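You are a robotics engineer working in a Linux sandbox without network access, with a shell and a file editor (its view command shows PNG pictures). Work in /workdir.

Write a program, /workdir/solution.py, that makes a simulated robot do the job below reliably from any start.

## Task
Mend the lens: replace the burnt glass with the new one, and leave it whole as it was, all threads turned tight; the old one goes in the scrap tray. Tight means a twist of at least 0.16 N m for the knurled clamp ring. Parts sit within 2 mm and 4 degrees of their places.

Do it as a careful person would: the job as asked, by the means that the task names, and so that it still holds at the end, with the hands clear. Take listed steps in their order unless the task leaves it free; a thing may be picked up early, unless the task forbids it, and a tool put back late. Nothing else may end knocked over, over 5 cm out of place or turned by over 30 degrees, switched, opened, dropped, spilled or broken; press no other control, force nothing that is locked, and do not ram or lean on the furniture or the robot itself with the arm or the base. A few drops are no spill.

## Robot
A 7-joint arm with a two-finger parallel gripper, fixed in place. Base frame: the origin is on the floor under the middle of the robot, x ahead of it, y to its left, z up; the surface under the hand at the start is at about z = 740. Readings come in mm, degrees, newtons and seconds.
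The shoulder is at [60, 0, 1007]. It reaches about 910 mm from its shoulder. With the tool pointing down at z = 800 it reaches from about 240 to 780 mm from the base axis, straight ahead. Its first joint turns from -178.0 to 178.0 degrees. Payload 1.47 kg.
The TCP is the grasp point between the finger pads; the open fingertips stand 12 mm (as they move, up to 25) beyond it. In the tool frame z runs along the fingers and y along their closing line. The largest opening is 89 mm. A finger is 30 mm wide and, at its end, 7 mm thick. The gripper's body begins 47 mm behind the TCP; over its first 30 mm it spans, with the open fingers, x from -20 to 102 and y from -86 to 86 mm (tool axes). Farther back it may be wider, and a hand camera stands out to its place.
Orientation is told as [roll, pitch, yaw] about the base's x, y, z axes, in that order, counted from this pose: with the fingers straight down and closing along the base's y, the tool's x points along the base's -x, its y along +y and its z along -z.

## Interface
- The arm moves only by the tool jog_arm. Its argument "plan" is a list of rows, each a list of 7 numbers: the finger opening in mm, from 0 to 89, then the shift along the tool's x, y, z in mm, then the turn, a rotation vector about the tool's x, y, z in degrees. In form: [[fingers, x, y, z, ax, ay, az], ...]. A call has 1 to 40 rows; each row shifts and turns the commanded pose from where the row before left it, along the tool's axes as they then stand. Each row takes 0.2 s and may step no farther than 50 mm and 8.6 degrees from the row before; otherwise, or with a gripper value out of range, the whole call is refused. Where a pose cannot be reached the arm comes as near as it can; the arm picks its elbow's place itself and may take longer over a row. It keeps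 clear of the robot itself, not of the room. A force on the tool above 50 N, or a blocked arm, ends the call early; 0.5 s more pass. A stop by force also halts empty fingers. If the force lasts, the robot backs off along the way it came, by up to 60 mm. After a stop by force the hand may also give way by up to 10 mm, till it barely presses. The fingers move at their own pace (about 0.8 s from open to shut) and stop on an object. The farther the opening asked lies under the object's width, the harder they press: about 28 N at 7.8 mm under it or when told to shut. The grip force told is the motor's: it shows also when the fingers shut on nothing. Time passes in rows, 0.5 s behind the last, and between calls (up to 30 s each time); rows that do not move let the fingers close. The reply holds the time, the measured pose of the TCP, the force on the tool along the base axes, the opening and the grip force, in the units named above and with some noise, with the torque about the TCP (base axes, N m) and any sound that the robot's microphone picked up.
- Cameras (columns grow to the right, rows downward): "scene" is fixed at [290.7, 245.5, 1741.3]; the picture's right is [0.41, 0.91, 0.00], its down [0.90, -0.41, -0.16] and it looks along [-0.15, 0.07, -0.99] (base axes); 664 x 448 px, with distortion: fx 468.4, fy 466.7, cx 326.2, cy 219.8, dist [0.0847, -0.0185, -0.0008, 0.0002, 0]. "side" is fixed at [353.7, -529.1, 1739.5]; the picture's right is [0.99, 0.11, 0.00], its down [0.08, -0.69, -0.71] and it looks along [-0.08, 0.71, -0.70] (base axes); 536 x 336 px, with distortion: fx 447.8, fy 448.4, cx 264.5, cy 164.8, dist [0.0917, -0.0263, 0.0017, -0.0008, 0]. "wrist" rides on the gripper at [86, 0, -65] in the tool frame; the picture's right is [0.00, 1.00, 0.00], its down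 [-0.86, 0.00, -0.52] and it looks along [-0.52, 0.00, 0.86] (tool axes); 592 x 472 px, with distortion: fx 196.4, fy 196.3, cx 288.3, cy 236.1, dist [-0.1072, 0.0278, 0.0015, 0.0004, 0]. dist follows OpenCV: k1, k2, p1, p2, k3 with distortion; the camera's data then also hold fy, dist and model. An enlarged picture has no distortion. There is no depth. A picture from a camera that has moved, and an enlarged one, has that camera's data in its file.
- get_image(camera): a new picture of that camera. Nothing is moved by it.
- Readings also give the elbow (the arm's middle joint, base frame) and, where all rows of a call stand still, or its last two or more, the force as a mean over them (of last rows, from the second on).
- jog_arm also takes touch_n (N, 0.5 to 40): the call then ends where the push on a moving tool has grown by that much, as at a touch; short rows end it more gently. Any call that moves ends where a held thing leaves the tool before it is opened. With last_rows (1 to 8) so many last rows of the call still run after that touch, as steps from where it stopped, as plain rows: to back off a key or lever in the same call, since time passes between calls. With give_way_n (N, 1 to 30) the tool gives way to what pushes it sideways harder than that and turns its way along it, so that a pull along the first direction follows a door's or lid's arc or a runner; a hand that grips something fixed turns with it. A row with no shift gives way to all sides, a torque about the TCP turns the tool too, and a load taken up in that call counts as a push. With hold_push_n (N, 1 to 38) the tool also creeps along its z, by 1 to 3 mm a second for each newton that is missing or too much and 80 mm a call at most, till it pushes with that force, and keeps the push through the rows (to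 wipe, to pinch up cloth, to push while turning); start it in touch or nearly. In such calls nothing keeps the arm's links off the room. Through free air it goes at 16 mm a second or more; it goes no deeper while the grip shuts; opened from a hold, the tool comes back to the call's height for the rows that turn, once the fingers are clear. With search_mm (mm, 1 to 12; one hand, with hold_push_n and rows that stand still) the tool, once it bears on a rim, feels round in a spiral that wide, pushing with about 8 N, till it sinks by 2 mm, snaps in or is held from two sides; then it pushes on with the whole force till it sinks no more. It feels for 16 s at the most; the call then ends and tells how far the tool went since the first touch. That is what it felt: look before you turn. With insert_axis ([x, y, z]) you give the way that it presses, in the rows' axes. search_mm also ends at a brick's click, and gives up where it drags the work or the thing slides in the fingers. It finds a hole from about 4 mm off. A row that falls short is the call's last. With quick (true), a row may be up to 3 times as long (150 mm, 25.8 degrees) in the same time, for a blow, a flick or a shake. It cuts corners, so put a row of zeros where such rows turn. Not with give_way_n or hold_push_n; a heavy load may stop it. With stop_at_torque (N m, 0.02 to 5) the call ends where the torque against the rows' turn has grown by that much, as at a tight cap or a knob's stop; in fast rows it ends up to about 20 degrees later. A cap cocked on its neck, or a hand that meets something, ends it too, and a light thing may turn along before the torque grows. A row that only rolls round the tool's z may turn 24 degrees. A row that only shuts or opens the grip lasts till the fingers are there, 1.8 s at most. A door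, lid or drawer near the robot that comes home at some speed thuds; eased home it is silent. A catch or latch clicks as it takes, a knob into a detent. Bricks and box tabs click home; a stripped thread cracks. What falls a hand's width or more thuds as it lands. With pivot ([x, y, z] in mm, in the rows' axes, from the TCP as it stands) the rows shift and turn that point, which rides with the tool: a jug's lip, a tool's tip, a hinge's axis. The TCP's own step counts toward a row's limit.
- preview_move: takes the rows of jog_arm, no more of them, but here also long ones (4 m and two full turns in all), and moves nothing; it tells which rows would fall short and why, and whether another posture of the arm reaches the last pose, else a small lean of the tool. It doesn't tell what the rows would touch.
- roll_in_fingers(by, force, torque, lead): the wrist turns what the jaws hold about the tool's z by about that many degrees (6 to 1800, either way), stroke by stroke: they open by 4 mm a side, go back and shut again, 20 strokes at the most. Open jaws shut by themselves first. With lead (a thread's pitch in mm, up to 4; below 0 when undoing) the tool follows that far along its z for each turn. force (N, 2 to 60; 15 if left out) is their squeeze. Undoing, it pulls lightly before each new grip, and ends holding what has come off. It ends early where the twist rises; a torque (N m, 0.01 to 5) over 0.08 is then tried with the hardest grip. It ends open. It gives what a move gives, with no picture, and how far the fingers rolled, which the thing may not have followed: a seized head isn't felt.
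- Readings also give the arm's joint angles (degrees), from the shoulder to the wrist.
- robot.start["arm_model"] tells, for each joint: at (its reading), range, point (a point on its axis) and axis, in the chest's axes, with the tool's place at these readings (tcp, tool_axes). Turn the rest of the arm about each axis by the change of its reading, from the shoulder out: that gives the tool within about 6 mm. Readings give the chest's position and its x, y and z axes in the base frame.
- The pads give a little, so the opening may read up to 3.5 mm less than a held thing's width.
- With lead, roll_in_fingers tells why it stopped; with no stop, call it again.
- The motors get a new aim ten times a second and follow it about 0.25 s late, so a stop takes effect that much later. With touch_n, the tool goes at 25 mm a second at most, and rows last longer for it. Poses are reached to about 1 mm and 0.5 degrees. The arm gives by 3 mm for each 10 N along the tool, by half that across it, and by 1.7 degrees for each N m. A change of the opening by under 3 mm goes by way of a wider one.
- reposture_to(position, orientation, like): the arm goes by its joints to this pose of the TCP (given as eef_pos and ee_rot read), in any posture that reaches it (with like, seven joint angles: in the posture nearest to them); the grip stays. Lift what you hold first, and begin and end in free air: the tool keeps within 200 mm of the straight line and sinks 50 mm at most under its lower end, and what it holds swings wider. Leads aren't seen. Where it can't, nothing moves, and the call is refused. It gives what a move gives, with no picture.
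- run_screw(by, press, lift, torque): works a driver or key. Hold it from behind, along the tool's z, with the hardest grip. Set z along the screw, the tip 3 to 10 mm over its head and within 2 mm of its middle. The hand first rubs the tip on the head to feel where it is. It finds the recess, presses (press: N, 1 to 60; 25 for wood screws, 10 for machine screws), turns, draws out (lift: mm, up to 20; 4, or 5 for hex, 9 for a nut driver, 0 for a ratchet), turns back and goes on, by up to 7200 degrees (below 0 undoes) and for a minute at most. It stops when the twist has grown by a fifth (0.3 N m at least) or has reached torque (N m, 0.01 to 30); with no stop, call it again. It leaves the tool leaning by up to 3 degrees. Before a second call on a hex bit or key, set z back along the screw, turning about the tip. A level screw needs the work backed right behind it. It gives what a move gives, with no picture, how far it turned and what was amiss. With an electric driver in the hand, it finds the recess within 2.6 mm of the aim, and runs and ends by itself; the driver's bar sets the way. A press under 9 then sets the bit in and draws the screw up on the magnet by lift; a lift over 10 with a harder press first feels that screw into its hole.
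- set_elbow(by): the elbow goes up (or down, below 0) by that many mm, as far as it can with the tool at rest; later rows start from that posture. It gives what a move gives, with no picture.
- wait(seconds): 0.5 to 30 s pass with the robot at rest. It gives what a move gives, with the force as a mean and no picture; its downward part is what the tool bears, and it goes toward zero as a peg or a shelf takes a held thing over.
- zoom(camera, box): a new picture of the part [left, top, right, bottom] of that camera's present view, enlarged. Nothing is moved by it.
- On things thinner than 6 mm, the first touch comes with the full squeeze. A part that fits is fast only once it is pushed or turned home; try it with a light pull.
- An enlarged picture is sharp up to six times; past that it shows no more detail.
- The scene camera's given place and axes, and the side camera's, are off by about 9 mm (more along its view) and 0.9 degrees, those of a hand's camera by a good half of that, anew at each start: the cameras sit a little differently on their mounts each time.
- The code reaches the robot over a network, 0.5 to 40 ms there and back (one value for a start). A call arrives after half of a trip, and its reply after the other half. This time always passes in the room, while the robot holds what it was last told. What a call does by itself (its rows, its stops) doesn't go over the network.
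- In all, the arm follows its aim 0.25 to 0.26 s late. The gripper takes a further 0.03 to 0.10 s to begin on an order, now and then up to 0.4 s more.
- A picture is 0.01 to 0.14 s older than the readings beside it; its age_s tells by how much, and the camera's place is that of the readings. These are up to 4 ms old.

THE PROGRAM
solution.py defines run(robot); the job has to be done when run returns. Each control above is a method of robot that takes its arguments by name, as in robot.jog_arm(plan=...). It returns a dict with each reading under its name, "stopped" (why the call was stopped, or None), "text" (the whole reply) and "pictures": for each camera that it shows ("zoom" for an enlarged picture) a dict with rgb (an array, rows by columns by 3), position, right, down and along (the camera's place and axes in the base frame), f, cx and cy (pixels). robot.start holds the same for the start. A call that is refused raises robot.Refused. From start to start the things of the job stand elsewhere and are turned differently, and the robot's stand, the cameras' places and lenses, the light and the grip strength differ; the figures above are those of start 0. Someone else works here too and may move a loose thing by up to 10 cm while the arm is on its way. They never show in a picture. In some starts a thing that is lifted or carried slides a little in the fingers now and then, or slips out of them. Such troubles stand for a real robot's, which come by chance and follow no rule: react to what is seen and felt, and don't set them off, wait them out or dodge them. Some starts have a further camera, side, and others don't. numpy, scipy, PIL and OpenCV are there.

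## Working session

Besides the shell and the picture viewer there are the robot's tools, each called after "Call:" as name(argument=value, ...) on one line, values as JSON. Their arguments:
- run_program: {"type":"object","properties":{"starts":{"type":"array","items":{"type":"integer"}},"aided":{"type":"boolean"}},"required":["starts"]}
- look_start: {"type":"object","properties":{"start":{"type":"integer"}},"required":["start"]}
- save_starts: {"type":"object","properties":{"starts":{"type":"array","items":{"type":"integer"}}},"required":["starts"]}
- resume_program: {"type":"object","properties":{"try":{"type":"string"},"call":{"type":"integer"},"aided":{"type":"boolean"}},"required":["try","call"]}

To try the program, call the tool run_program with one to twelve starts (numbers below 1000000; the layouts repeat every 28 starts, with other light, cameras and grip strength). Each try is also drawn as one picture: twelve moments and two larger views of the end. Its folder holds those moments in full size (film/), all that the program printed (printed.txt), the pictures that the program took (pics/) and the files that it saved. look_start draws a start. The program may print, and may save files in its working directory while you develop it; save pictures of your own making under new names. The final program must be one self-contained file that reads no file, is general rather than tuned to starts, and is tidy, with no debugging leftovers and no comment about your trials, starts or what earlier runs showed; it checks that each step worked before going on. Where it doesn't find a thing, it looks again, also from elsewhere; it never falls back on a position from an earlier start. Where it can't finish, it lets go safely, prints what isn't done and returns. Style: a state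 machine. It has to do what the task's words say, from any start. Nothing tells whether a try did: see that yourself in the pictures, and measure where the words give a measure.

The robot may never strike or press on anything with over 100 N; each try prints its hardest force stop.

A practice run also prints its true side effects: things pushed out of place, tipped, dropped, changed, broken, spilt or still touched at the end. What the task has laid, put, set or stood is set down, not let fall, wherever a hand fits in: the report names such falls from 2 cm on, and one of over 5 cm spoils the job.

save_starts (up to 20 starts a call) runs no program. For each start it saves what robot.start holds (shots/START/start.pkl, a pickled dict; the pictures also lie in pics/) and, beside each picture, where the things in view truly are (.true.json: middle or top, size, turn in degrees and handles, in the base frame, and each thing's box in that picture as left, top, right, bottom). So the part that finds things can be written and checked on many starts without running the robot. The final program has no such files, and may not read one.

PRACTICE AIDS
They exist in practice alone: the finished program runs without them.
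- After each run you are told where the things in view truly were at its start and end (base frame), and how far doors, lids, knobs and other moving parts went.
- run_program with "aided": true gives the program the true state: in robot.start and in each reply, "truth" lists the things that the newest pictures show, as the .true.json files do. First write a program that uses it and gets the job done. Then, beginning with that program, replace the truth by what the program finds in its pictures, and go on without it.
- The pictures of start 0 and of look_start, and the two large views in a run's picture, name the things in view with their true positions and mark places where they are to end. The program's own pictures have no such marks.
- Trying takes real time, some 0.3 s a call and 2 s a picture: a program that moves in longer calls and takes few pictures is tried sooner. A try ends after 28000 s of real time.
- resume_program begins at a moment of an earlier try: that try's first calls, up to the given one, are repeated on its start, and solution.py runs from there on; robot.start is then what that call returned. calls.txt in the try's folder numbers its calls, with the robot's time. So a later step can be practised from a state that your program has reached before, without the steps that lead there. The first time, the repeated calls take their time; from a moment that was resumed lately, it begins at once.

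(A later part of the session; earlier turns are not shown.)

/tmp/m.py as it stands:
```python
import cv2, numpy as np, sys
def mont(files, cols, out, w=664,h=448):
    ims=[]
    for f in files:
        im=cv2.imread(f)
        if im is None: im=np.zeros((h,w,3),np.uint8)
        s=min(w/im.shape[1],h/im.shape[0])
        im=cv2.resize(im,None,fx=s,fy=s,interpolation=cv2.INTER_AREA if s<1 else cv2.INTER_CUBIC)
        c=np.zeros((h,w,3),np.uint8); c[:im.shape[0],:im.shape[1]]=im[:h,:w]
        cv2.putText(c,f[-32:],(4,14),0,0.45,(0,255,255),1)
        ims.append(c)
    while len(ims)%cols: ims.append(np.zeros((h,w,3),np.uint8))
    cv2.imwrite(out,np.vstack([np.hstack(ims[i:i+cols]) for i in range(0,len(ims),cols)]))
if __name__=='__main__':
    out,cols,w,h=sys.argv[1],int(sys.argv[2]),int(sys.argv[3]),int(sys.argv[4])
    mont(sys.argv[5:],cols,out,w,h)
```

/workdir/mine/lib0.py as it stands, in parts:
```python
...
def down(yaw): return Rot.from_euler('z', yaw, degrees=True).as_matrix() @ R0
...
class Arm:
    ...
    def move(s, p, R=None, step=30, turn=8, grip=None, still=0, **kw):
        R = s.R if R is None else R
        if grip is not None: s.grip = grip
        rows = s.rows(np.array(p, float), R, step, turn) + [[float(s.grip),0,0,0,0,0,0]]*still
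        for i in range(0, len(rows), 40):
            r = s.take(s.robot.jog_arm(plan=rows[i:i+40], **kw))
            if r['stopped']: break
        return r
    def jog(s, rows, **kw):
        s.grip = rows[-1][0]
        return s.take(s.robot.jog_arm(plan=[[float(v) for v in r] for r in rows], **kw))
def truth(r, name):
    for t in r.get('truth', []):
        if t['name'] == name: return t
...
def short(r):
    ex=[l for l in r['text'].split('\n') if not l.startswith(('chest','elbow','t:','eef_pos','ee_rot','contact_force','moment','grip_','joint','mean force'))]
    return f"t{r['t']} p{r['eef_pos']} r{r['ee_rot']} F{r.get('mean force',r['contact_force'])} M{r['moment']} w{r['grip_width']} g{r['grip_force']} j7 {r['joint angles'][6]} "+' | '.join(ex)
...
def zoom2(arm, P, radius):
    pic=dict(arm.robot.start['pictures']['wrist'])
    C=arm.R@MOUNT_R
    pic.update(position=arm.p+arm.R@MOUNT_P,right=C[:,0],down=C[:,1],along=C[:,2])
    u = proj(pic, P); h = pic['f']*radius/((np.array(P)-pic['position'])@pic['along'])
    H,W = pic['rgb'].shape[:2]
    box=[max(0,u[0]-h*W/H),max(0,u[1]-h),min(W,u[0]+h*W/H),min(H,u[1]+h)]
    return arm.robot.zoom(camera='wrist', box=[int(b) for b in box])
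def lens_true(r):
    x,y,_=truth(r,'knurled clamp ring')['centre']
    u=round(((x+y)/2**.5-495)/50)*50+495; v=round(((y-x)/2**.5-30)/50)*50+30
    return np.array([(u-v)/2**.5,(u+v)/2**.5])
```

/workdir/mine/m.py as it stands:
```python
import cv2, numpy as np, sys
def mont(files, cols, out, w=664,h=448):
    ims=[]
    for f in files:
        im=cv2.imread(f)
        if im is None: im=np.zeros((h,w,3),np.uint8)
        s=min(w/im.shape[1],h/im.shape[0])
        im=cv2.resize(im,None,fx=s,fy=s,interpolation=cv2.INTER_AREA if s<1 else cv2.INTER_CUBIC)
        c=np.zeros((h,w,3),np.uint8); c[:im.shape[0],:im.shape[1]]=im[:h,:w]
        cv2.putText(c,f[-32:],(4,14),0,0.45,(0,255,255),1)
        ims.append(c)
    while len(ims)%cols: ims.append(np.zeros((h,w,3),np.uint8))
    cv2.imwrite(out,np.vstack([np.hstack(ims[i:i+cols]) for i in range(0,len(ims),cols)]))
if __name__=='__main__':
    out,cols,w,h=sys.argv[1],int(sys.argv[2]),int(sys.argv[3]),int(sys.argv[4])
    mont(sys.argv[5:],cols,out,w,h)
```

View /workdir/mine/a.png

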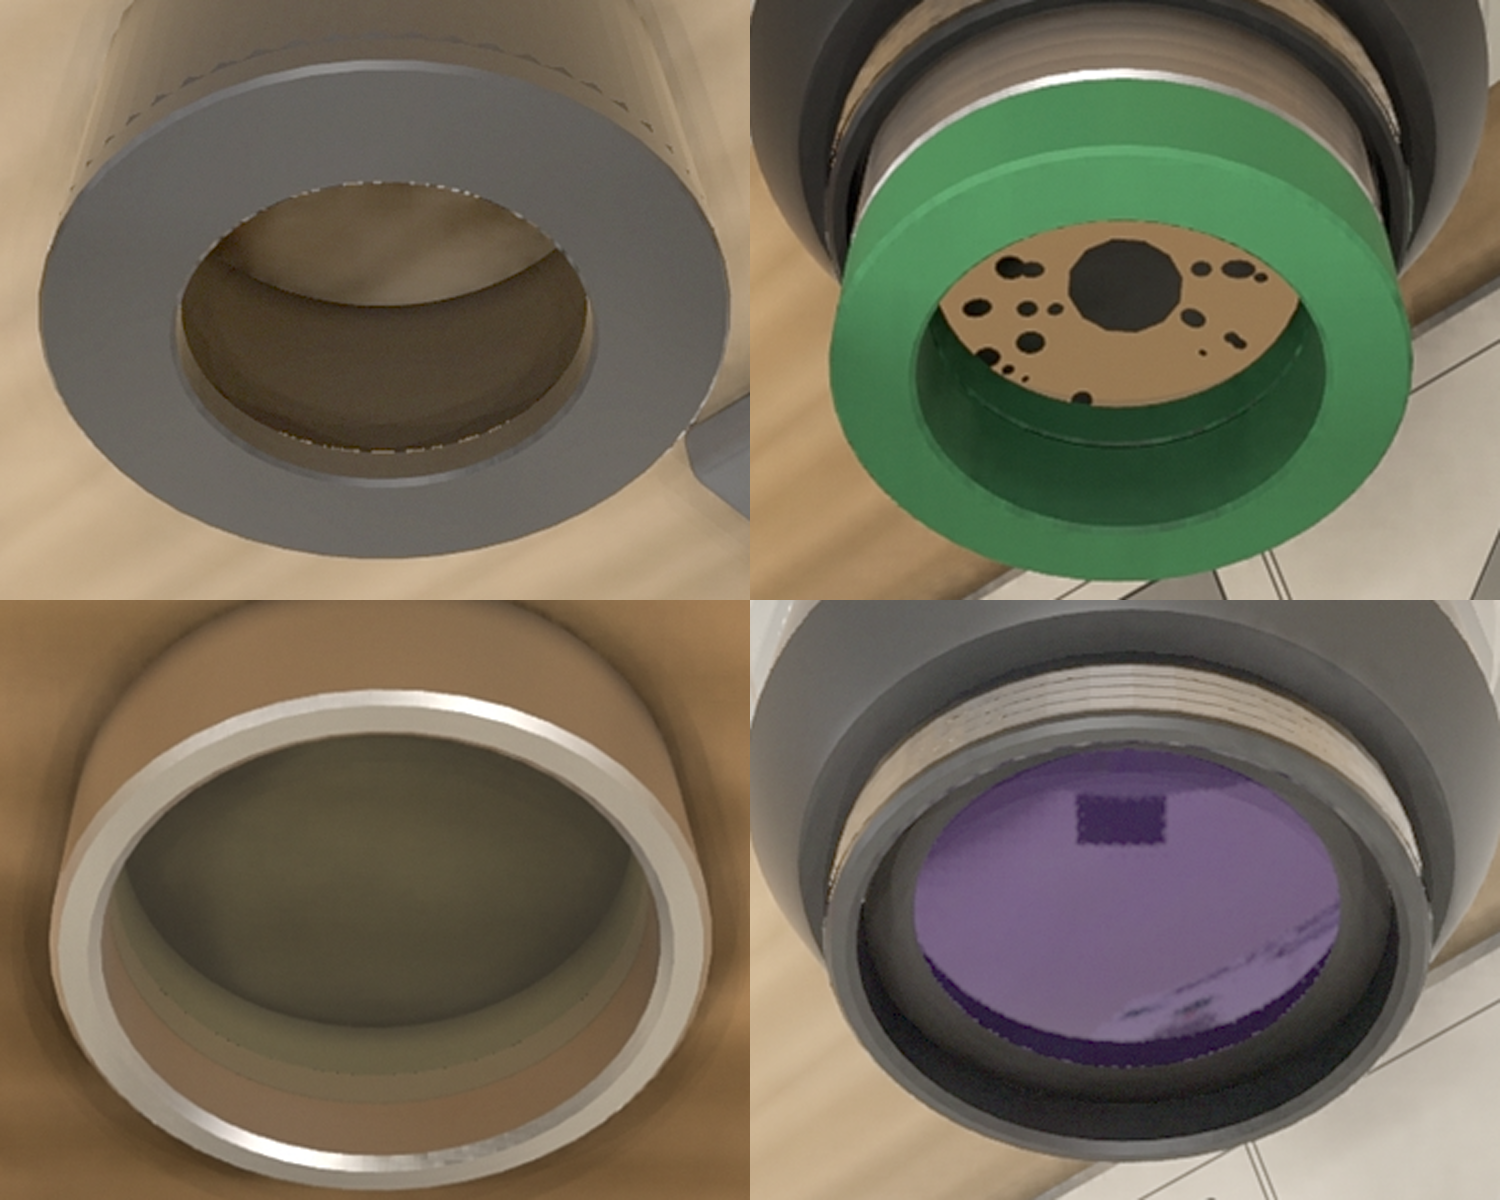

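```bash
cd /workdir; cat > mine/v0.py <<'EOF'
import numpy as np, cv2, json
from scipy.spatial.transform import Rotation as Rot
from scipy.optimize import least_squares
from scipy.ndimage import map_coordinates
def load(f):
    d=json.load(open(f.replace('.png','.json')))
    for k in ('position','right','down','along'): d[k]=np.array(d[k])
    d['rgb']=cv2.imread(f)[:,:,::-1].copy(); return d
def cam(pic,cal):
    C=np.stack([pic['right'],pic['down'],pic['along']],1)
    return pic['position']+C@cal[:3], C@Rot.from_rotvec(np.radians(cal[3:6])).as_matrix()
def proj(pic,cal,X):
    P,C=cam(pic,cal); d=(X-P)@C
    return np.stack([pic['f']*d[...,0]/d[...,2]+pic['cx'],pic['f']*d[...,1]/d[...,2]+pic['cy']],-1)
def circ(c,r,z,th): return c+np.stack([r*np.cos(th),r*np.sin(th),z+0*th],-1)
def snap(img,uv,n,rng):
    s=np.arange(-rng-1,rng+1.01,0.5)
    q=(uv[:,None]+s[None,:,None]*n[:,None]).astype(np.float32)
    v=cv2.remap(img,q[...,0],q[...,1],cv2.INTER_LINEAR,borderMode=cv2.BORDER_REPLICATE)
    g=np.linalg.norm(v[:,2:]-v[:,:-2],axis=2); s=s[1:-1]
    k=np.clip(g[:,1:-1].argmax(1)+1,1,len(s)-2); i=np.arange(len(k))
    a,b,c=g[i,k-1],g[i,k],g[i,k+1]
    return s[k]+0.5*np.clip(0.5*(a-c)/np.minimum(a-2*b+c,-1e-6),-1,1), b
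EOF
cat > /tmp/cal.py <<'EOF'
import sys; sys.path.insert(0,'mine')
from v0 import *
import glob
pics=[load(f) for f in sorted(glob.glob('runs/008_start2/pics/*zoom.png'))[:8]]
imgs=[cv2.GaussianBlur(p['rgb'].astype(np.float32),(0,0),0.8) for p in pics]
def run(sel,free):
  x=np.array([0,0,0,0,0,0, 293.45,548,835, 30,17.5])
  for it,rng in enumerate((30,20,10,5,3,2,2)):
    obs=[]
    for i in sel:
        p=pics[i]; P,C=cam(p,x); az=np.arctan2(*(P-x[6:9])[1::-1])
        for j,th in ((9,az+np.radians(np.linspace(95,265,60))),(10,az+np.radians(np.linspace(-60,60,40)))):
            uv=proj(p,x,circ(x[6:9],x[j],-0.55,th)); t=proj(p,x,circ(x[6:9],x[j],-0.55,th+1e-3))-uv; t/=np.linalg.norm(t,axis=1)[:,None]; n=t[:,::-1]*[1,-1]
            d,g=snap(imgs[i],uv,n,rng); obs.append((p,j,th,uv+d[:,None]*n,n))
    x0=x.copy()
    def res(y):
        z=x0.copy(); z[free]=y
        return np.concatenate([((proj(p,z,circ(z[6:9],z[j],-0.55,th))-q)*n).sum(1) for p,j,th,q,n in obs]+[z[:3]/30,z[3:6]/3])
    s=least_squares(res,x[free],loss='soft_l1',f_scale=max(0.3,rng/8)); x[free]=s.x
  print(sel,np.round(x,2),np.median(np.abs(s.fun)).round(3))
np.set_printoptions(suppress=True,linewidth=200)
run(range(8),list(range(11)))
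run(range(8),list(range(9))+[10])
run([0,1,2,3,4],list(range(9))+[10])
run([0,1,3,6],list(range(9))+[10])
run([1,3,5,6],list(range(9))+[10])
run([1,3,5,7],list(range(9))+[10])
EOF
python3 /tmp/cal.py
```

```text
range(0, 8) [ -5.58   4.84   3.54   0.46  -0.08  -0.04 294.26 548.49 835.69  29.66  17.43] 0.503
range(0, 8) [ -5.59   4.06   2.25   0.21  -0.09   0.04 294.26 548.48 835.59  30.    17.63] 0.567
[0, 1, 2, 3, 4] [  1.45 -10.11  27.21   0.36  -2.62   4.15 294.27 548.65 807.83  30.    17.78] 0.345
[0, 1, 3, 6] [-16.82  -4.72   1.52  -1.36   3.77  -6.4  291.86 547.67 831.25  30.    18.03] 0.98
[1, 3, 5, 6] [ -5.52   4.29   3.09   0.24  -0.15  -0.66 294.49 548.16 835.16  30.    17.07] 0.763
[1, 3, 5, 7] [ -7.83   6.27   4.22   0.89   0.62  -1.49 294.23 547.91 834.53  30.    16.74] 0.667
```

```bash
cd /workdir; cat >> /tmp/cal.py <<'EOF'
EOF
sed -i 's/^run(.*$//' /tmp/cal.py; sed -i 's/  print(sel,np.round(x,2).*/  print(sel,np.round(x,2),np.median(np.abs(s.fun)).round(3)); return x,obs,s.fun/' /tmp/cal.py; cat >> /tmp/cal.py <<'EOF'
x,obs,f=run(range(8),list(range(11)))
k=0
for p,j,th,q,n in obs:
    r=f[k:k+len(th)]; k+=len(th); print(j,np.round(r[::5],1))
for p in pics: print(p['f'],p['cx'],p['cy'],p['age_s'])
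EOF
python3 /tmp/cal.py
```

```text
range(0, 8) [ -5.58   4.84   3.54   0.46  -0.08  -0.04 294.26 548.49 835.69  29.66  17.43] 0.503
9 [ 0.6  0.5  0.   0.2  0.1  0.3  0.1  1.1 -0.2 -0.4 -0.7 -1.1]
10 [-2.3 -0.4 -0.2 -0.2 -0.3  0.3  0.7 -0.4]
9 [-0.   0.1 -0.4 -0.6 -0.6 -0.8  1.1 -0.3 -0.3 -1.  -0.1  0. ]
10 [-2.8  0.4 -0.2  0.6  0.6  0.7 -0.5 -1.7]
9 [-1.1 -2.2  2.1 -1.1 -1.  -0.8 -0.7 -0.5 -0.5 -0.4 -0.6 -0.1]
10 [ 2.1  1.5  1.   0.8  0.7  0.5  0.9 -0.9]
9 [-0.8 -0.4 -0.5 -0.4 -0.1 -0.1 -0.   0.  -0.1 -0.7  1.2 -0.3]
10 [ 1.   0.   0.3 -0.8 -0.5 -0.2 -0.  -1.3]
9 [ 0.4  0.8  0.9  0.8  0.7  0.2  0.  -0.3  0.2  0.  -0.   0.5]
10 [ 0.9 -1.7 -2.1  0.1  0.7  0.4  0.4  0.8]
9 [-1.4 -0.5 -0.3  0.2  1.1  1.4  1.5  2.1  2.1  2.2  2.1  1.8]
10 [-3.  -3.  -3.1 -0.1 -0.2 -0.9  1.5 -0.4]
9 [-0.6 -0.1 -0.   0.4  0.5  0.4  0.5  1.7  2.3  0.5  0.1  0.3]
10 [ 1.5  1.3  0.4 -0.7 -0.8 -0.2  0.5 -0. ]
9 [ 0.4  0.2 -0.5  0.2 -0.   0.2  0.3 -0.3 -0.4 -0.6 -1.3 -1.6]
10 [-1.9  0.3  0.4  0.3  0.1  0.6  0.8 -2.5]
658.2 297.2 181.9 0.017
937.1 299.9 340.0 0.03
658.2 297.2 180.2 0.046
658.2 297.2 178.5 0.042
729.3 295.3 219.3 0.049
733.4 297.4 201.9 0.043
709.9 299.1 229.5 0.026
743.9 285.1 211.0 0.035
```

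```bash
cd /workdir; cat > /tmp/p.py <<'EOF'
def run(robot):
    a = Arm(robot)
    L = np.array([*lens_true(robot.start),835])
    az=np.degrees(np.arctan2(L[1],L[0]-60)); out=np.array([np.cos(np.radians(az)),np.sin(np.radians(az)),0])
    log=[]
    def rec(tag,r,key):
        log.append(dict(tag=tag,pic=r['pictures'][key],truth=r.get('truth'),p=a.p.copy(),R=a.R.copy(),w=a.r['grip_width']))
    a.move([a.p[0],a.p[1],1050], down(0),step=45)
    a.move(L-out*100+[0,0,190], down(az-30),step=45)
    r=robot.get_image(camera='wrist'); rec('survey',r,'wrist'); G=truth(r,'new glass')
    a.move(L+[0,0,100], down(az-30),step=45,still=1)
    rec('wide',robot.get_image(camera='wrist'),'wrist')
    rec('cal',zoom2(a,L,50),'zoom')
    for yaw,h in ((-30,30),(-110,30),(-190,30),(-190,90)):
        a.move(L+[0,0,h],down(az+yaw),still=1); rec('cal',zoom2(a,L,50),'zoom')
    a.move(L+[0,0,35],down(az-110),grip=46,still=3)
    r=a.jog([[46,0,0,1,0,0,0]]*20,touch_n=3); print('touch',short(r)); touch=a.p.copy()
    a.move(L+[0,0,100],down(az-40),grip=89)
    if G:
        G=np.array(G['centre'])
        a.move([G[0],G[1],900],still=1); rec('glasswide',robot.get_image(camera='wrist'),'wrist')
        a.move([G[0],G[1],850],still=1); rec('glass',zoom2(a,G,45),'zoom')
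        a.move([G[0],G[1],850],down(az-110),still=1); rec('glass',zoom2(a,G,45),'zoom')
    pickle.dump(dict(L=L,touch=touch,log=log),open('data.pkl','wb'))
EOF
cat mine/lib0.py /tmp/p.py > solution.py
```

```text
(no output)
```

Call:
run_program(starts=[28,29,33,34,35,37,40,41], aided=true)

```text
start 28: the program ran to its end; ended at 27 s after 23 calls; force stops 0; side effects: none; picture: runs/009_start28/film.png
truly, at the start (base frame, mm): new glass middle [302.0, 377.0, 753.0], turned -122.0 degrees; green thrust ring middle [258.0, 442.0, 824.0], turned -45.0 degrees; knurled clamp ring middle [258.0, 442.0, 819.0], turned -45.0 degrees; burnt glass middle [258.0, 442.0, 814.0], turned -45.0 degrees; lens scrap top [379.0, 178.0, 744.0], turned -26.0 degrees; lens leaflet middle [334.0, 603.0, 873.0], turned -43.0 degrees; rubber pad middle [124.0, 548.0, 744.0], turned -45.0 degrees; scrap tray middle [379.0, 178.0, 752.0], turned -26.0 degrees
truly, at the end (base frame, mm): new glass middle [302.0, 377.0, 753.0], turned -122.0 degrees; green thrust ring middle [258.0, 442.0, 824.0], turned -45.0 degrees; knurled clamp ring middle [258.0, 442.0, 819.0], turned -45.0 degrees; burnt glass middle [258.0, 442.0, 814.0], turned -45.0 degrees; lens scrap top [379.0, 178.0, 744.0], turned -26.0 degrees; lens leaflet middle [334.0, 603.0, 873.0], turned -43.0 degrees; scrap tray middle [379.0, 178.0, 752.0], turned -26.0 degrees; rubber pad middle [124.0, 548.0, 744.0], turned -45.0 degrees
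touch t18.9 p[257.6, 440.8, 858.8] r[-0.1, 0.0, -44.1] F[0.2, -0.3, 0.4] M[0.01, 0.01, 0.0] w46.2 g0.1 j7 -72.1 stopped in row 13: the force on the tool changed by as much as was asked; the commanded pose now lies on the row's line, as far along as the tool got

start 29: the program ran to its end; ended at 29 s after 23 calls; force stops 0; side effects: none; picture: runs/009_start29/film.png
truly, at the start (base frame, mm): new glass middle [98.0, 655.0, 752.0], turned 87.0 degrees; green thrust ring middle [223.0, 477.0, 824.0], turned -45.0 degrees; knurled clamp ring middle [223.0, 477.0, 819.0], turned -45.0 degrees; burnt glass middle [223.0, 477.0, 814.0], turned -45.0 degrees; lens scrap top [273.0, 272.0, 744.0], turned -48.0 degrees
truly, at the end (base frame, mm): new glass middle [98.0, 655.0, 752.0], turned 87.0 degrees; green thrust ring middle [223.0, 477.0, 824.0], turned -45.0 degrees; knurled clamp ring middle [223.0, 477.0, 819.0], turned -45.0 degrees; burnt glass middle [223.0, 477.0, 814.0], turned -45.0 degrees; lens scrap top [273.0, 272.0, 744.0], turned -48.0 degrees; rubber pad middle [88.0, 583.0, 744.0], turned -45.0 degrees; lens leaflet middle [353.0, 607.0, 873.0], turned -45.0 degrees; scrap tray middle [273.0, 272.0, 752.0], turned -48.0 degrees
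touch t20.9 p[223.3, 477.5, 859.0] r[-0.4, 0.0, -39.0] F[-1.4, 0.1, -0.5] M[0.0, -0.04, 0.0] w46.1 g0.0 j7 -82.1 stopped in row 15: the force on the tool changed by as much as was asked; the commanded pose now lies on the row's line, as far along as the tool got

start 33: the program ran to its end; ended at 26 s after 23 calls; force stops 0; side effects: none; picture: runs/009_start33/film.png
truly, at the start (base frame, mm): new glass middle [438.0, 401.0, 754.0], turned 142.0 degrees; green thrust ring middle [364.0, 407.0, 824.0], turned -45.0 degrees; knurled clamp ring middle [364.0, 407.0, 819.0], turned -45.0 degrees; burnt glass middle [364.0, 407.0, 814.0], turned -45.0 degrees; lens scrap top [506.0, 201.0, 744.0], turned -59.0 degrees; scrap tray middle [506.0, 201.0, 752.0], turned -59.0 degrees; lens leaflet middle [508.0, 533.0, 873.0], turned -45.0 degrees; rubber pad middle [230.0, 513.0, 744.0], turned -45.0 degrees
truly, at the end (base frame, mm): new glass middle [438.0, 401.0, 754.0], turned 142.0 degrees; green thrust ring middle [364.0, 407.0, 824.0], turned -45.0 degrees; knurled clamp ring middle [364.0, 407.0, 819.0], turned -45.0 degrees; burnt glass middle [364.0, 407.0, 814.0], turned -45.0 degrees; lens scrap top [506.0, 201.0, 744.0], turned -59.0 degrees; lens leaflet middle [508.0, 533.0, 873.0], turned -45.0 degrees; scrap tray middle [506.0, 201.0, 752.0], turned -59.0 degrees; rubber pad middle [230.0, 513.0, 744.0], turned -45.0 degrees
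touch t18.9 p[365.6, 406.7, 858.6] r[-0.1, 0.1, -56.7] F[0.4, 0.1, 0.1] M[-0.03, 0.0, 0.0] w46.0 g0.0 j7 -71.3 stopped in row 15: the force on the tool changed by as much as was asked; the commanded pose now lies on the row's line, as far along as the tool got

start 34: the program ran to its end; ended at 28 s after 23 calls; force stops 0; side effects: none; picture: runs/009_start34/film.png
truly, at the start (base frame, mm): new glass middle [509.0, 410.0, 747.0], turned 71.0 degrees; green thrust ring middle [435.0, 548.0, 824.0], turned -45.0 degrees; knurled clamp ring middle [435.0, 548.0, 819.0], turned -45.0 degrees; burnt glass middle [435.0, 548.0, 814.0], turned -45.0 degrees; lens scrap top [671.0, 399.0, 744.0], turned -60.0 degrees
truly, at the end (base frame, mm): new glass middle [509.0, 410.0, 747.0], turned 71.0 degrees; green thrust ring middle [435.0, 548.0, 824.0], turned -45.0 degrees; knurled clamp ring middle [435.0, 548.0, 819.0], turned -45.0 degrees; burnt glass middle [435.0, 548.0, 814.0], turned -45.0 degrees; lens scrap top [671.0, 399.0, 744.0], turned -60.0 degrees; scrap tray middle [671.0, 399.0, 752.0], turned -60.0 degrees; lens leaflet middle [531.0, 703.0, 873.0], turned -42.0 degrees; rubber pad middle [301.0, 654.0, 744.0], turned -45.0 degrees
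touch t20.1 p[435.4, 549.6, 858.8] r[-0.1, 0.0, -54.1] F[0.2, -0.4, 0.9] M[0.05, -0.01, -0.02] w46.1 g0.1 j7 -82.7 stopped in row 13: the force on the tool changed by as much as was asked; the commanded pose now lies on the row's line, as far along as the tool got

start 35: the program ran to its end; ended at 30 s after 23 calls; force stops 0; side effects: none; picture: runs/009_start35/film.png
truly, at the start (base frame, mm): new glass middle [166.0, 688.0, 753.0], turned -46.0 degrees; green thrust ring middle [364.0, 619.0, 824.0], turned -45.0 degrees; knurled clamp ring middle [364.0, 619.0, 819.0], turned -45.0 degrees; burnt glass middle [364.0, 619.0, 814.0], turned -45.0 degrees; lens scrap top [593.0, 417.0, 744.0], turned -56.0 degrees
truly, at the end (base frame, mm): new glass middle [166.0, 688.0, 753.0], turned -46.0 degrees; green thrust ring middle [364.0, 619.0, 824.0], turned -45.0 degrees; knurled clamp ring middle [364.0, 619.0, 819.0], turned -45.0 degrees; burnt glass middle [364.0, 619.0, 814.0], turned -45.0 degrees; lens scrap top [593.0, 417.0, 744.0], turned -56.0 degrees; rubber pad middle [218.0, 695.0, 744.0], turned -50.0 degrees; lens leaflet middle [469.0, 751.0, 873.0], turned -46.0 degrees; red lead middle [-205.0, 870.0, 743.0]; red plug middle [-260.0, 770.0, 747.0], turned 135.0 degrees
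touch t21.2 p[364.0, 618.5, 858.5] r[0.0, -0.3, -46.0] F[-0.5, 0.2, 0.9] M[0.01, 0.01, 0.01] w45.9 g0.0 j7 -82.5 stopped in row 14: the force on the tool changed by as much as was asked; the commanded pose now lies on the row's line, as far along as the tool got

start 37: the program ran to its end; ended at 26 s after 23 calls; force stops 0; side effects: none; picture: runs/009_start37/film.png
truly, at the start (base frame, mm): new glass middle [153.0, 550.0, 752.0], turned -37.0 degrees; green thrust ring middle [293.0, 477.0, 824.0], turned -45.0 degrees; knurled clamp ring middle [293.0, 477.0, 819.0], turned -45.0 degrees; burnt glass middle [293.0, 477.0, 814.0], turned -45.0 degrees; lens scrap top [523.0, 289.0, 744.0], turned -29.0 degrees; lens leaflet middle [397.0, 636.0, 873.0], turned -42.0 degrees; scrap tray middle [523.0, 289.0, 752.0], turned -29.0 degrees; rubber pad middle [183.0, 603.0, 744.0], turned -71.0 degrees
truly, at the end (base frame, mm): new glass middle [153.0, 550.0, 752.0], turned -37.0 degrees; green thrust ring middle [293.0, 477.0, 824.0], turned -45.0 degrees; knurled clamp ring middle [293.0, 477.0, 819.0], turned -45.0 degrees; burnt glass middle [293.0, 477.0, 814.0], turned -45.0 degrees; lens scrap top [523.0, 289.0, 744.0], turned -29.0 degrees; rubber pad middle [183.0, 603.0, 744.0], turned -71.0 degrees; lens leaflet middle [397.0, 636.0, 873.0], turned -42.0 degrees
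touch t18.6 p[291.9, 476.7, 858.9] r[-0.3, 0.0, -46.4] F[-0.5, 0.1, 0.2] M[0.04, 0.02, -0.02] w46.0 g0.0 j7 -71.8 stopped in row 15: the force on the tool changed by as much as was asked; the commanded pose now lies on the row's line, as far along as the tool got

start 40: the program ran to its end; ended at 29 s after 23 calls; force stops 0; side effects: none; picture: runs/009_start40/film.png
truly, at the start (base frame, mm): new glass middle [55.0, 641.0, 747.0], turned 72.0 degrees; green thrust ring middle [293.0, 477.0, 824.0], turned -45.0 degrees; knurled clamp ring middle [293.0, 477.0, 819.0], turned -45.0 degrees; burnt glass middle [293.0, 477.0, 814.0], turned -45.0 degrees; lens scrap top [418.0, 340.0, 744.0], turned -35.0 degrees; scrap tray middle [418.0, 340.0, 752.0], turned -35.0 degrees
truly, at the end (base frame, mm): new glass middle [55.0, 641.0, 747.0], turned 72.0 degrees; green thrust ring middle [293.0, 477.0, 824.0], turned -45.0 degrees; knurled clamp ring middle [293.0, 477.0, 819.0], turned -45.0 degrees; burnt glass middle [293.0, 477.0, 814.0], turned -45.0 degrees; lens scrap top [418.0, 340.0, 744.0], turned -35.0 degrees; rubber pad middle [159.0, 583.0, 744.0], turned -45.0 degrees; red lead middle [-275.0, 729.0, 743.0]; lens leaflet middle [455.0, 589.0, 873.0], turned -45.0 degrees; red plug middle [-330.0, 629.0, 747.0], turned 135.0 degrees
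touch t20.5 p[293.8, 477.8, 858.8] r[-0.1, -0.2, -46.3] F[-0.2, -0.4, 0.1] M[0.02, 0.0, 0.0] w46.0 g0.0 j7 -79.5 stopped in row 15: the force on the tool changed by as much as was asked; the commanded pose now lies on the row's line, as far along as the tool got

start 41: the program ran to its end; ended at 26 s after 23 calls; force stops 0; side effects: none; picture: runs/009_start41/film.png
truly, at the start (base frame, mm): new glass middle [125.0, 487.0, 753.0], turned -115.0 degrees; green thrust ring middle [258.0, 442.0, 824.0], turned -45.0 degrees; knurled clamp ring middle [258.0, 442.0, 819.0], turned -45.0 degrees; burnt glass middle [258.0, 442.0, 814.0], turned -45.0 degrees; lens scrap top [372.0, 274.0, 744.0], turned -47.0 degrees; rubber pad middle [163.0, 524.0, 744.0], turned -37.0 degrees; lens leaflet middle [347.0, 591.0, 873.0], turned -40.0 degrees
truly, at the end (base frame, mm): new glass middle [125.0, 487.0, 753.0], turned -115.0 degrees; green thrust ring middle [258.0, 442.0, 824.0], turned -45.0 degrees; knurled clamp ring middle [258.0, 442.0, 819.0], turned -45.0 degrees; burnt glass middle [258.0, 442.0, 814.0], turned -45.0 degrees; lens scrap top [372.0, 274.0, 744.0], turned -47.0 degrees; rubber pad middle [163.0, 524.0, 744.0], turned -37.0 degrees; lens leaflet middle [347.0, 591.0, 873.0], turned -40.0 degrees; scrap tray middle [372.0, 274.0, 752.0], turned -47.0 degrees
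touch t18.4 p[257.9, 442.6, 858.8] r[0.0, -0.3, -43.8] F[-0.5, 0.3, 0.6] M[0.03, 0.03, 0.01] w45.9 g0.0 j7 -74.9 stopped in row 12: the force on the tool changed by as much as was asked; the commanded pose now lies on the row's line, as far along as the tool got
```

Call:
save_starts(starts=[28,29,30,31,32,33,34,35,36,37,38,39,40,41,56,57,61,63,64,67])

```text
shots/28: start.pkl, pics/000_scene.true.json, pics/000_wrist.true.json, pics/000_side.true.json
shots/29: start.pkl, pics/000_scene.true.json, pics/000_wrist.true.json, pics/000_side.true.json
shots/30: start.pkl, pics/000_scene.true.json, pics/000_wrist.true.json, pics/000_side.true.json
shots/31: start.pkl, pics/000_scene.true.json, pics/000_wrist.true.json, pics/000_side.true.json
shots/32: start.pkl, pics/000_scene.true.json, pics/000_wrist.true.json, pics/000_side.true.json
shots/33: start.pkl, pics/000_scene.true.json, pics/000_wrist.true.json, pics/000_side.true.json
shots/34: start.pkl, pics/000_scene.true.json, pics/000_wrist.true.json, pics/000_side.true.json
shots/35: start.pkl, pics/000_scene.true.json, pics/000_wrist.true.json, pics/000_side.true.json
shots/36: start.pkl, pics/000_scene.true.json, pics/000_wrist.true.json, pics/000_side.true.json
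shots/37: start.pkl, pics/000_scene.true.json, pics/000_wrist.true.json, pics/000_side.true.json
shots/38: start.pkl, pics/000_scene.true.json, pics/000_wrist.true.json, pics/000_side.true.json
shots/39: start.pkl, pics/000_scene.true.json, pics/000_wrist.true.json, pics/000_side.true.json
shots/40: start.pkl, pics/000_scene.true.json, pics/000_wrist.true.json, pics/000_side.true.json
shots/41: start.pkl, pics/000_scene.true.json, pics/000_wrist.true.json, pics/000_side.true.json
shots/56: start.pkl, pics/000_scene.true.json, pics/000_wrist.true.json, pics/000_side.true.json
shots/57: start.pkl, pics/000_scene.true.json, pics/000_wrist.true.json, pics/000_side.true.json
shots/61: start.pkl, pics/000_scene.true.json, pics/000_wrist.true.json, pics/000_side.true.json
shots/63: start.pkl, pics/000_scene.true.json, pics/000_wrist.true.json, pics/000_side.true.json
shots/64: start.pkl, pics/000_scene.true.json, pics/000_wrist.true.json, pics/000_side.true.json
shots/67: start.pkl, pics/000_scene.true.json, pics/000_wrist.true.json, pics/000_side.true.json
```

```bash
cd /workdir; ls runs runs/009*
```

```text
runs:
002_start0
003_start10
004_start10
005_start10
006_start10
007_start10
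008_start2
009_start28
009_start29
009_start33
009_start34
009_start35
009_start37
009_start40
009_start41

runs/009_start28:
calls.txt
data.pkl
film
film.png
pics
printed.txt
solution.py

runs/009_start29:
calls.txt
data.pkl
film
film.png
pics
printed.txt
solution.py

runs/009_start33:
calls.txt
data.pkl
film
film.png
pics
printed.txt
solution.py

runs/009_start34:
calls.txt
data.pkl
film
film.png
pics
printed.txt
solution.py

runs/009_start35:
calls.txt
data.pkl
film
film.png
pics
printed.txt
solution.py

runs/009_start37:
calls.txt
data.pkl
film
film.png
pics
printed.txt
solution.py

runs/009_start40:
calls.txt
data.pkl
film
film.png
pics
printed.txt
solution.py

runs/009_start41:
calls.txt
data.pkl
film
film.png
pics
printed.txt
solution.py
```

```bash
cd /workdir; python3 mine/m.py mine/a.png 4 494 394 $(for d in runs/009*; do ls $d/pics/*wrist.png | sed -n 2p; done); python3 - <<'EOF'
import pickle,glob
print([ (f.split('/')[1],list(pickle.load(open(f,'rb'))['pictures'].keys())) for f in glob.glob('shots/*/start.pkl') if len(pickle.load(open(f,'rb'))['pictures'])<3])
for s in (0,28,56): 
    st=pickle.load(open(f'shots/{s}/start.pkl','rb')); print(st['eef_pos'],st['pictures']['scene']['position'],st['pictures']['wrist']['f'])
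EOF
```

```text
[]
[-16.3, 467.2, 1096.9] [ 290.7  245.5 1741.3] 196.4
[232.4, 478.9, 1025.0] [-103.2  321.1 1687.1] 196.4
[176.7, 461.1, 1061.5] [ 485.2  249.2 1700.8] 196.4
```

View /workdir/mine/a.png

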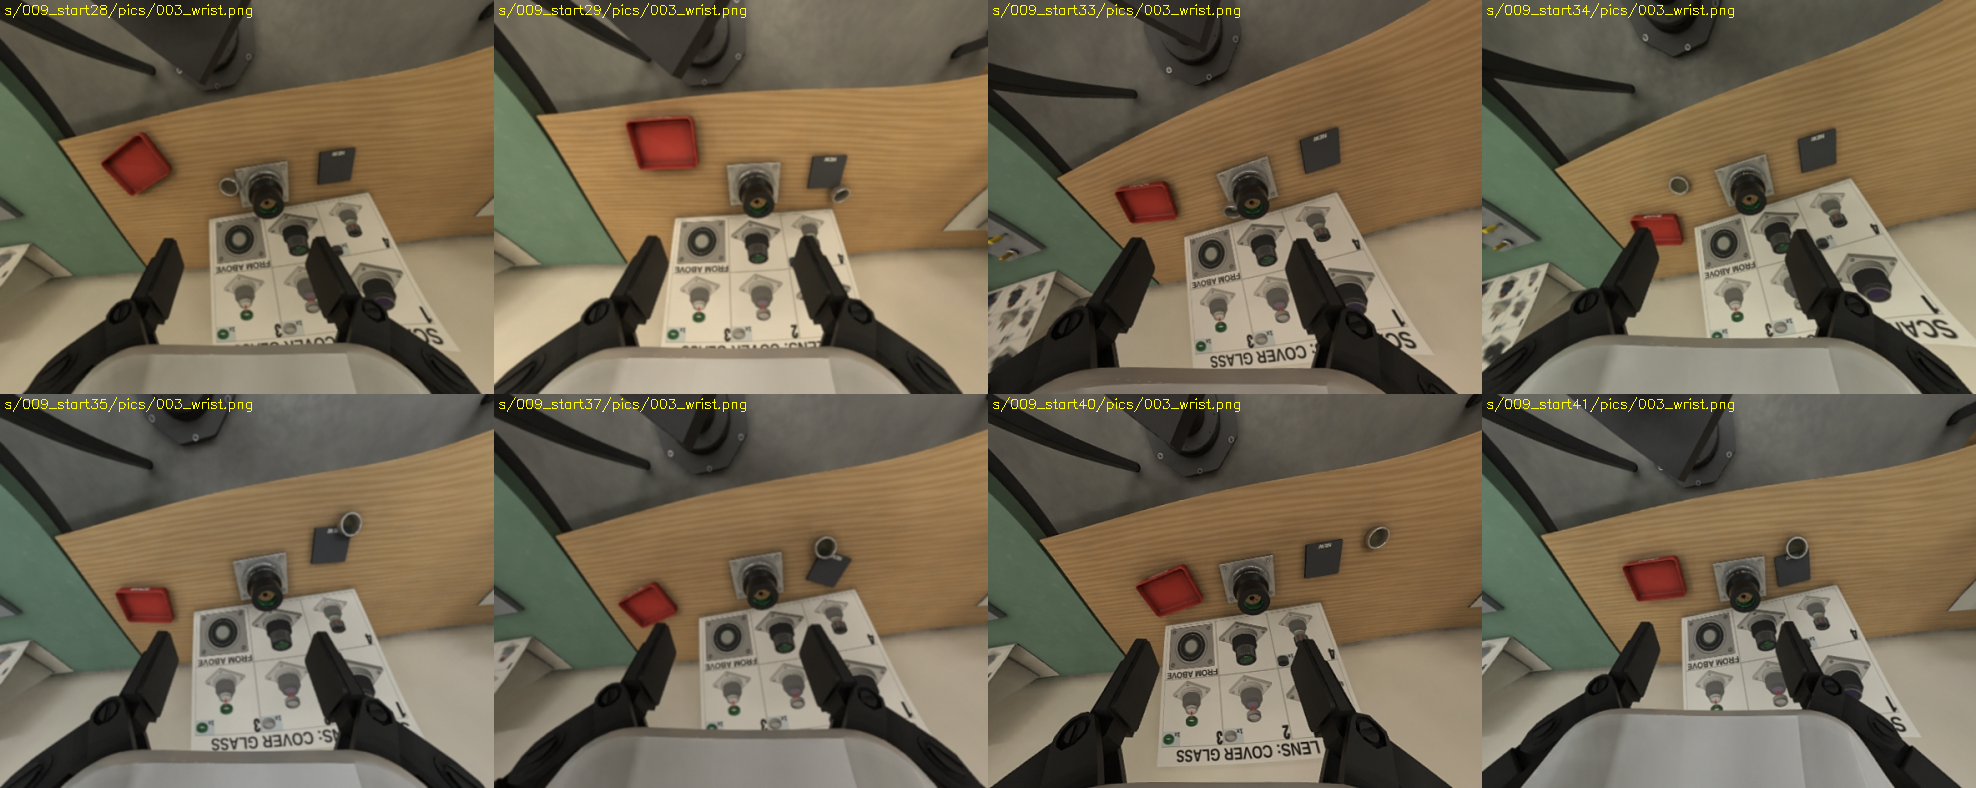

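```bash
cd /workdir
cat > mine/p1.py <<'EOF'
"""Replaces the burnt cover glass of the scan lens.

The hand camera is first calibrated on the lens itself. Every part is then found by fitting
its rims to enlarged pictures: where it lies, how it sits in the fingers and how it ends up.
Lengths are in mm, angles in degrees, forces in N and torques in N m, all in the base frame.
"""
from dataclasses import dataclass

import cv2
import numpy as np
from scipy.optimize import least_squares
from scipy.spatial.transform import Rotation

UP = np.array([0.0, 0.0, 1.0])
NOMINAL_BENCH = 740.0


@dataclass(frozen=True)
class Part:
    """A round part. Its own origin is the middle of its top face, and z runs up its axis."""
    name: str
    radius: float
    height: float
    seat: float      # height of its top over the bench when the lens is whole
    bite: float      # how far the fingertips reach down its side
    walls: tuple     # its body, as tubes: (inner radius, outer radius, low z, high z)
    rims: tuple      # its round edges: (radius, z, weight)


CELL_WALLS = ((19.5, 23.0, -15.0, 0.0),)
CELL_RIMS = ((23.0, -0.5, 1.0), (19.5, -0.5, 1.0), (23.0, -14.5, 0.3), (19.5, -14.5, 0.3))
NEW_GLASS = Part("new glass", 23.0, 15.0, 81.0, 9.0, CELL_WALLS, CELL_RIMS)
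OLD_GLASS = Part("burnt glass", 23.0, 15.0, 81.0, 8.5, CELL_WALLS, CELL_RIMS)
THRUST_RING = Part("thrust ring", 23.0, 15.0, 91.0, 7.5,
                   ((16.0, 23.0, -10.0, 0.0), (16.0, 19.0, -15.0, -10.0)),
                   ((23.0, -0.5, 1.0), (16.0, -0.5, 1.0), (23.0, -9.5, 1.0), (16.0, -14.5, 1.0),
                    (19.0, -14.5, 0.5)))
CLAMP_RING = Part("clamp ring", 30.0, 32.0, 95.0, 21.0,
                  ((17.5, 30.0, -4.0, 0.0), (27.0, 30.0, -32.0, -4.0)),
                  ((30.0, -0.5, 1.0), (17.5, -0.5, 1.0), (30.0, -31.5, 0.3), (27.0, -31.5, 0.3)))


def unit(v):
    return v / np.linalg.norm(v, axis=-1, keepdims=True)


def heading(angle):
    return np.array([np.cos(np.radians(angle)), np.sin(np.radians(angle)), 0.0])


def turn(rotvec):
    return Rotation.from_rotvec(rotvec, degrees=True).as_matrix()


def angle_between(a, b):
    return np.degrees(np.arccos(np.clip(a @ b, -1.0, 1.0)))


def across(axis):
    """Two unit vectors at right angles to an axis and to each other."""
    first = unit(np.cross(axis, np.eye(3)[np.argmin(np.abs(axis))]))
    return first, np.cross(axis, first)


def swing(a, b):
    """The shortest turn that takes one unit vector to another."""
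    normal = np.cross(a, b)
    size = np.linalg.norm(normal)
    return turn(angle_between(a, b) * (normal / size if size > 1e-9 else across(a)[0]))


# ---------------------------------------------------------------------------- pictures

class Picture:
    """A picture and its camera. mount: the camera's shift and turn from its given pose."""

    def __init__(self, data, mount=np.zeros(6)):
        self.rgb = np.asarray(data["rgb"], np.float32)
        self.size = np.array(self.rgb.shape[1::-1])
        self.focal = np.array([data["f"], data.get("fy") or data["f"]], float)
        self.middle = np.array([data["cx"], data["cy"]], float)
        self.distortion = data.get("dist")
        self.given_place = np.array(data["position"], float)
        self.given_axes = np.array([data["right"], data["down"], data["along"]], float).T
        self.remount(mount)

    def remount(self, mount):
        self.place = self.given_place + self.given_axes @ mount[:3]
        self.axes = self.given_axes @ turn(mount[3:])

    def project(self, points):
        ray = (points - self.place) @ self.axes
        flat = ray[..., :2] / np.maximum(ray[..., 2:], 1e-3)
        if self.distortion is not None:
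            k1, k2, p1, p2, k3 = self.distortion
            x, y = np.moveaxis(np.clip(flat, -2.5, 2.5), -1, 0)
            r2 = x * x + y * y
            gain = 1 + r2 * (k1 + r2 * (k2 + r2 * k3))
            flat = np.stack([x * gain + 2 * p1 * x * y + p2 * (r2 + 2 * x * x),
                             y * gain + p1 * (r2 + 2 * y * y) + 2 * p2 * x * y], -1)
        return flat * self.focal + self.middle

    def shows(self, pixels, margin=1.0):
        return ((pixels >= margin) & (pixels <= self.size - 1 - margin)).all(-1)

    def pixels_per_mm(self, point):
        return self.focal[0] / ((point - self.place) @ self.axes[:, 2])


def sample(image, pixels):
    pixels = pixels.astype(np.float32)
    return cv2.remap(image, pixels[..., 0], pixels[..., 1], cv2.INTER_LINEAR,
                     borderMode=cv2.BORDER_REPLICATE)
EOF
cat > /tmp/t.py <<'EOF'
import sys,pickle,glob; sys.path.insert(0,'mine')
from p1 import *
np.set_printoptions(suppress=True,precision=2,linewidth=200)
ims=[]
def lc(c): 
    c=np.log(c+4); return np.array([c[0]-c[1],c[1]-c[2],c[1]])
for f in sorted(glob.glob('runs/009*/data.pkl')):
    d=pickle.load(open(f,'rb')); L=d['L']; e=d['log'][0]; pic=Picture(e['pic'])
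    T={t['name']:np.array(t.get('centre',t.get('top'))) for t in e['truth']}
    def col(P,pic=pic): 
        g=np.array([[P+[i,j,0] for i in (-6,0,6)] for j in (-6,0,6)],float)
        return lc(np.median(sample(pic.rgb,pic.project(g)).reshape(-1,3),0))
    u=heading(45); v=heading(135); B=np.array([L[0],L[1],740])
    w=col(B-u*110)
    print(f[5:16],'wood',w,'w2',col(B-u*100+v*330)-w,'pad',col(T['rubber pad']+[0,0,4])-w,'tray',col(T['lens scrap'])-w,'floor',col(B-u*300+v*200)-w,'paper',col(B+u*140+v*190+[0,0,100])-w)
    g=np.stack(np.meshgrid(np.arange(-420,420,2.),np.arange(220,-260,-2.)),-1)
    P=B-g[...,:1]*v+g[...,1:]*u
    ims.append(sample(pic.rgb,pic.project(P))[...,::-1])
cv2.imwrite('mine/a.png',np.vstack([np.hstack(ims[:4]),np.hstack(ims[4:])]))
EOF
python3 /tmp/t.py
```

```text
009_start28 wood [0.26 0.47 4.66] w2 [-0.01 -0.02  0.11] pad [-0.22 -0.35 -0.77] tray [ 0.84 -0.17 -0.83] floor [-0.2  -0.32 -0.12] paper [-0.19 -0.3   0.46]
009_start29 wood [0.25 0.45 4.92] w2 [0.   0.   0.02] pad [-0.2  -0.35 -0.76] tray [ 0.77 -0.19 -0.81] floor [-0.17 -0.29 -0.2 ] paper [-0.17 -0.28  0.39]
009_start33 wood [0.27 0.42 4.66] w2 [ 0.01 -0.    0.01] pad [-0.21 -0.35 -0.73] tray [ 0.84 -0.17 -0.82] floor [-0.19 -0.28 -0.16] paper [-0.18 -0.26  0.37]
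009_start34 wood [0.21 0.43 4.72] w2 [-0.01  0.01  0.09] pad [-0.21 -0.36 -0.67] tray [ 0.84 -0.18 -0.78] floor [-0.19 -0.3  -0.21] paper [-0.18 -0.3   0.42]
009_start35 wood [0.2  0.34 4.77] w2 [-0.    0.    0.11] pad [-0.22 -0.35 -0.71] tray [ 0.85 -0.18 -0.84] floor [-0.2  -0.3  -0.06] paper [-0.17 -0.28  0.42]
009_start37 wood [0.24 0.39 4.68] w2 [-0.   -0.    0.15] pad [-0.23 -0.35 -0.75] tray [ 0.82 -0.19 -0.82] floor [-0.21 -0.3  -0.04] paper [-0.19 -0.29  0.47]
009_start40 wood [0.26 0.4  4.6 ] w2 [-0.02  0.04  0.1 ] pad [-0.22 -0.33 -0.73] tray [ 0.83 -0.15 -0.86] floor [-0.2  -0.29 -0.07] paper [ 0.    0.03 -0.07]
009_start41 wood [0.2  0.37 4.81] w2 [-0.   -0.01  0.03] pad [-0.21 -0.36 -0.82] tray [ 0.84 -0.19 -0.93] floor [-0.18 -0.3  -0.17] paper [-0.17 -0.29  0.38][ WARN:0@0.851] global loadsave.cpp:1063 imwrite_ Unsupported depth image for selected encoder is fallbacked to CV_8U.
```

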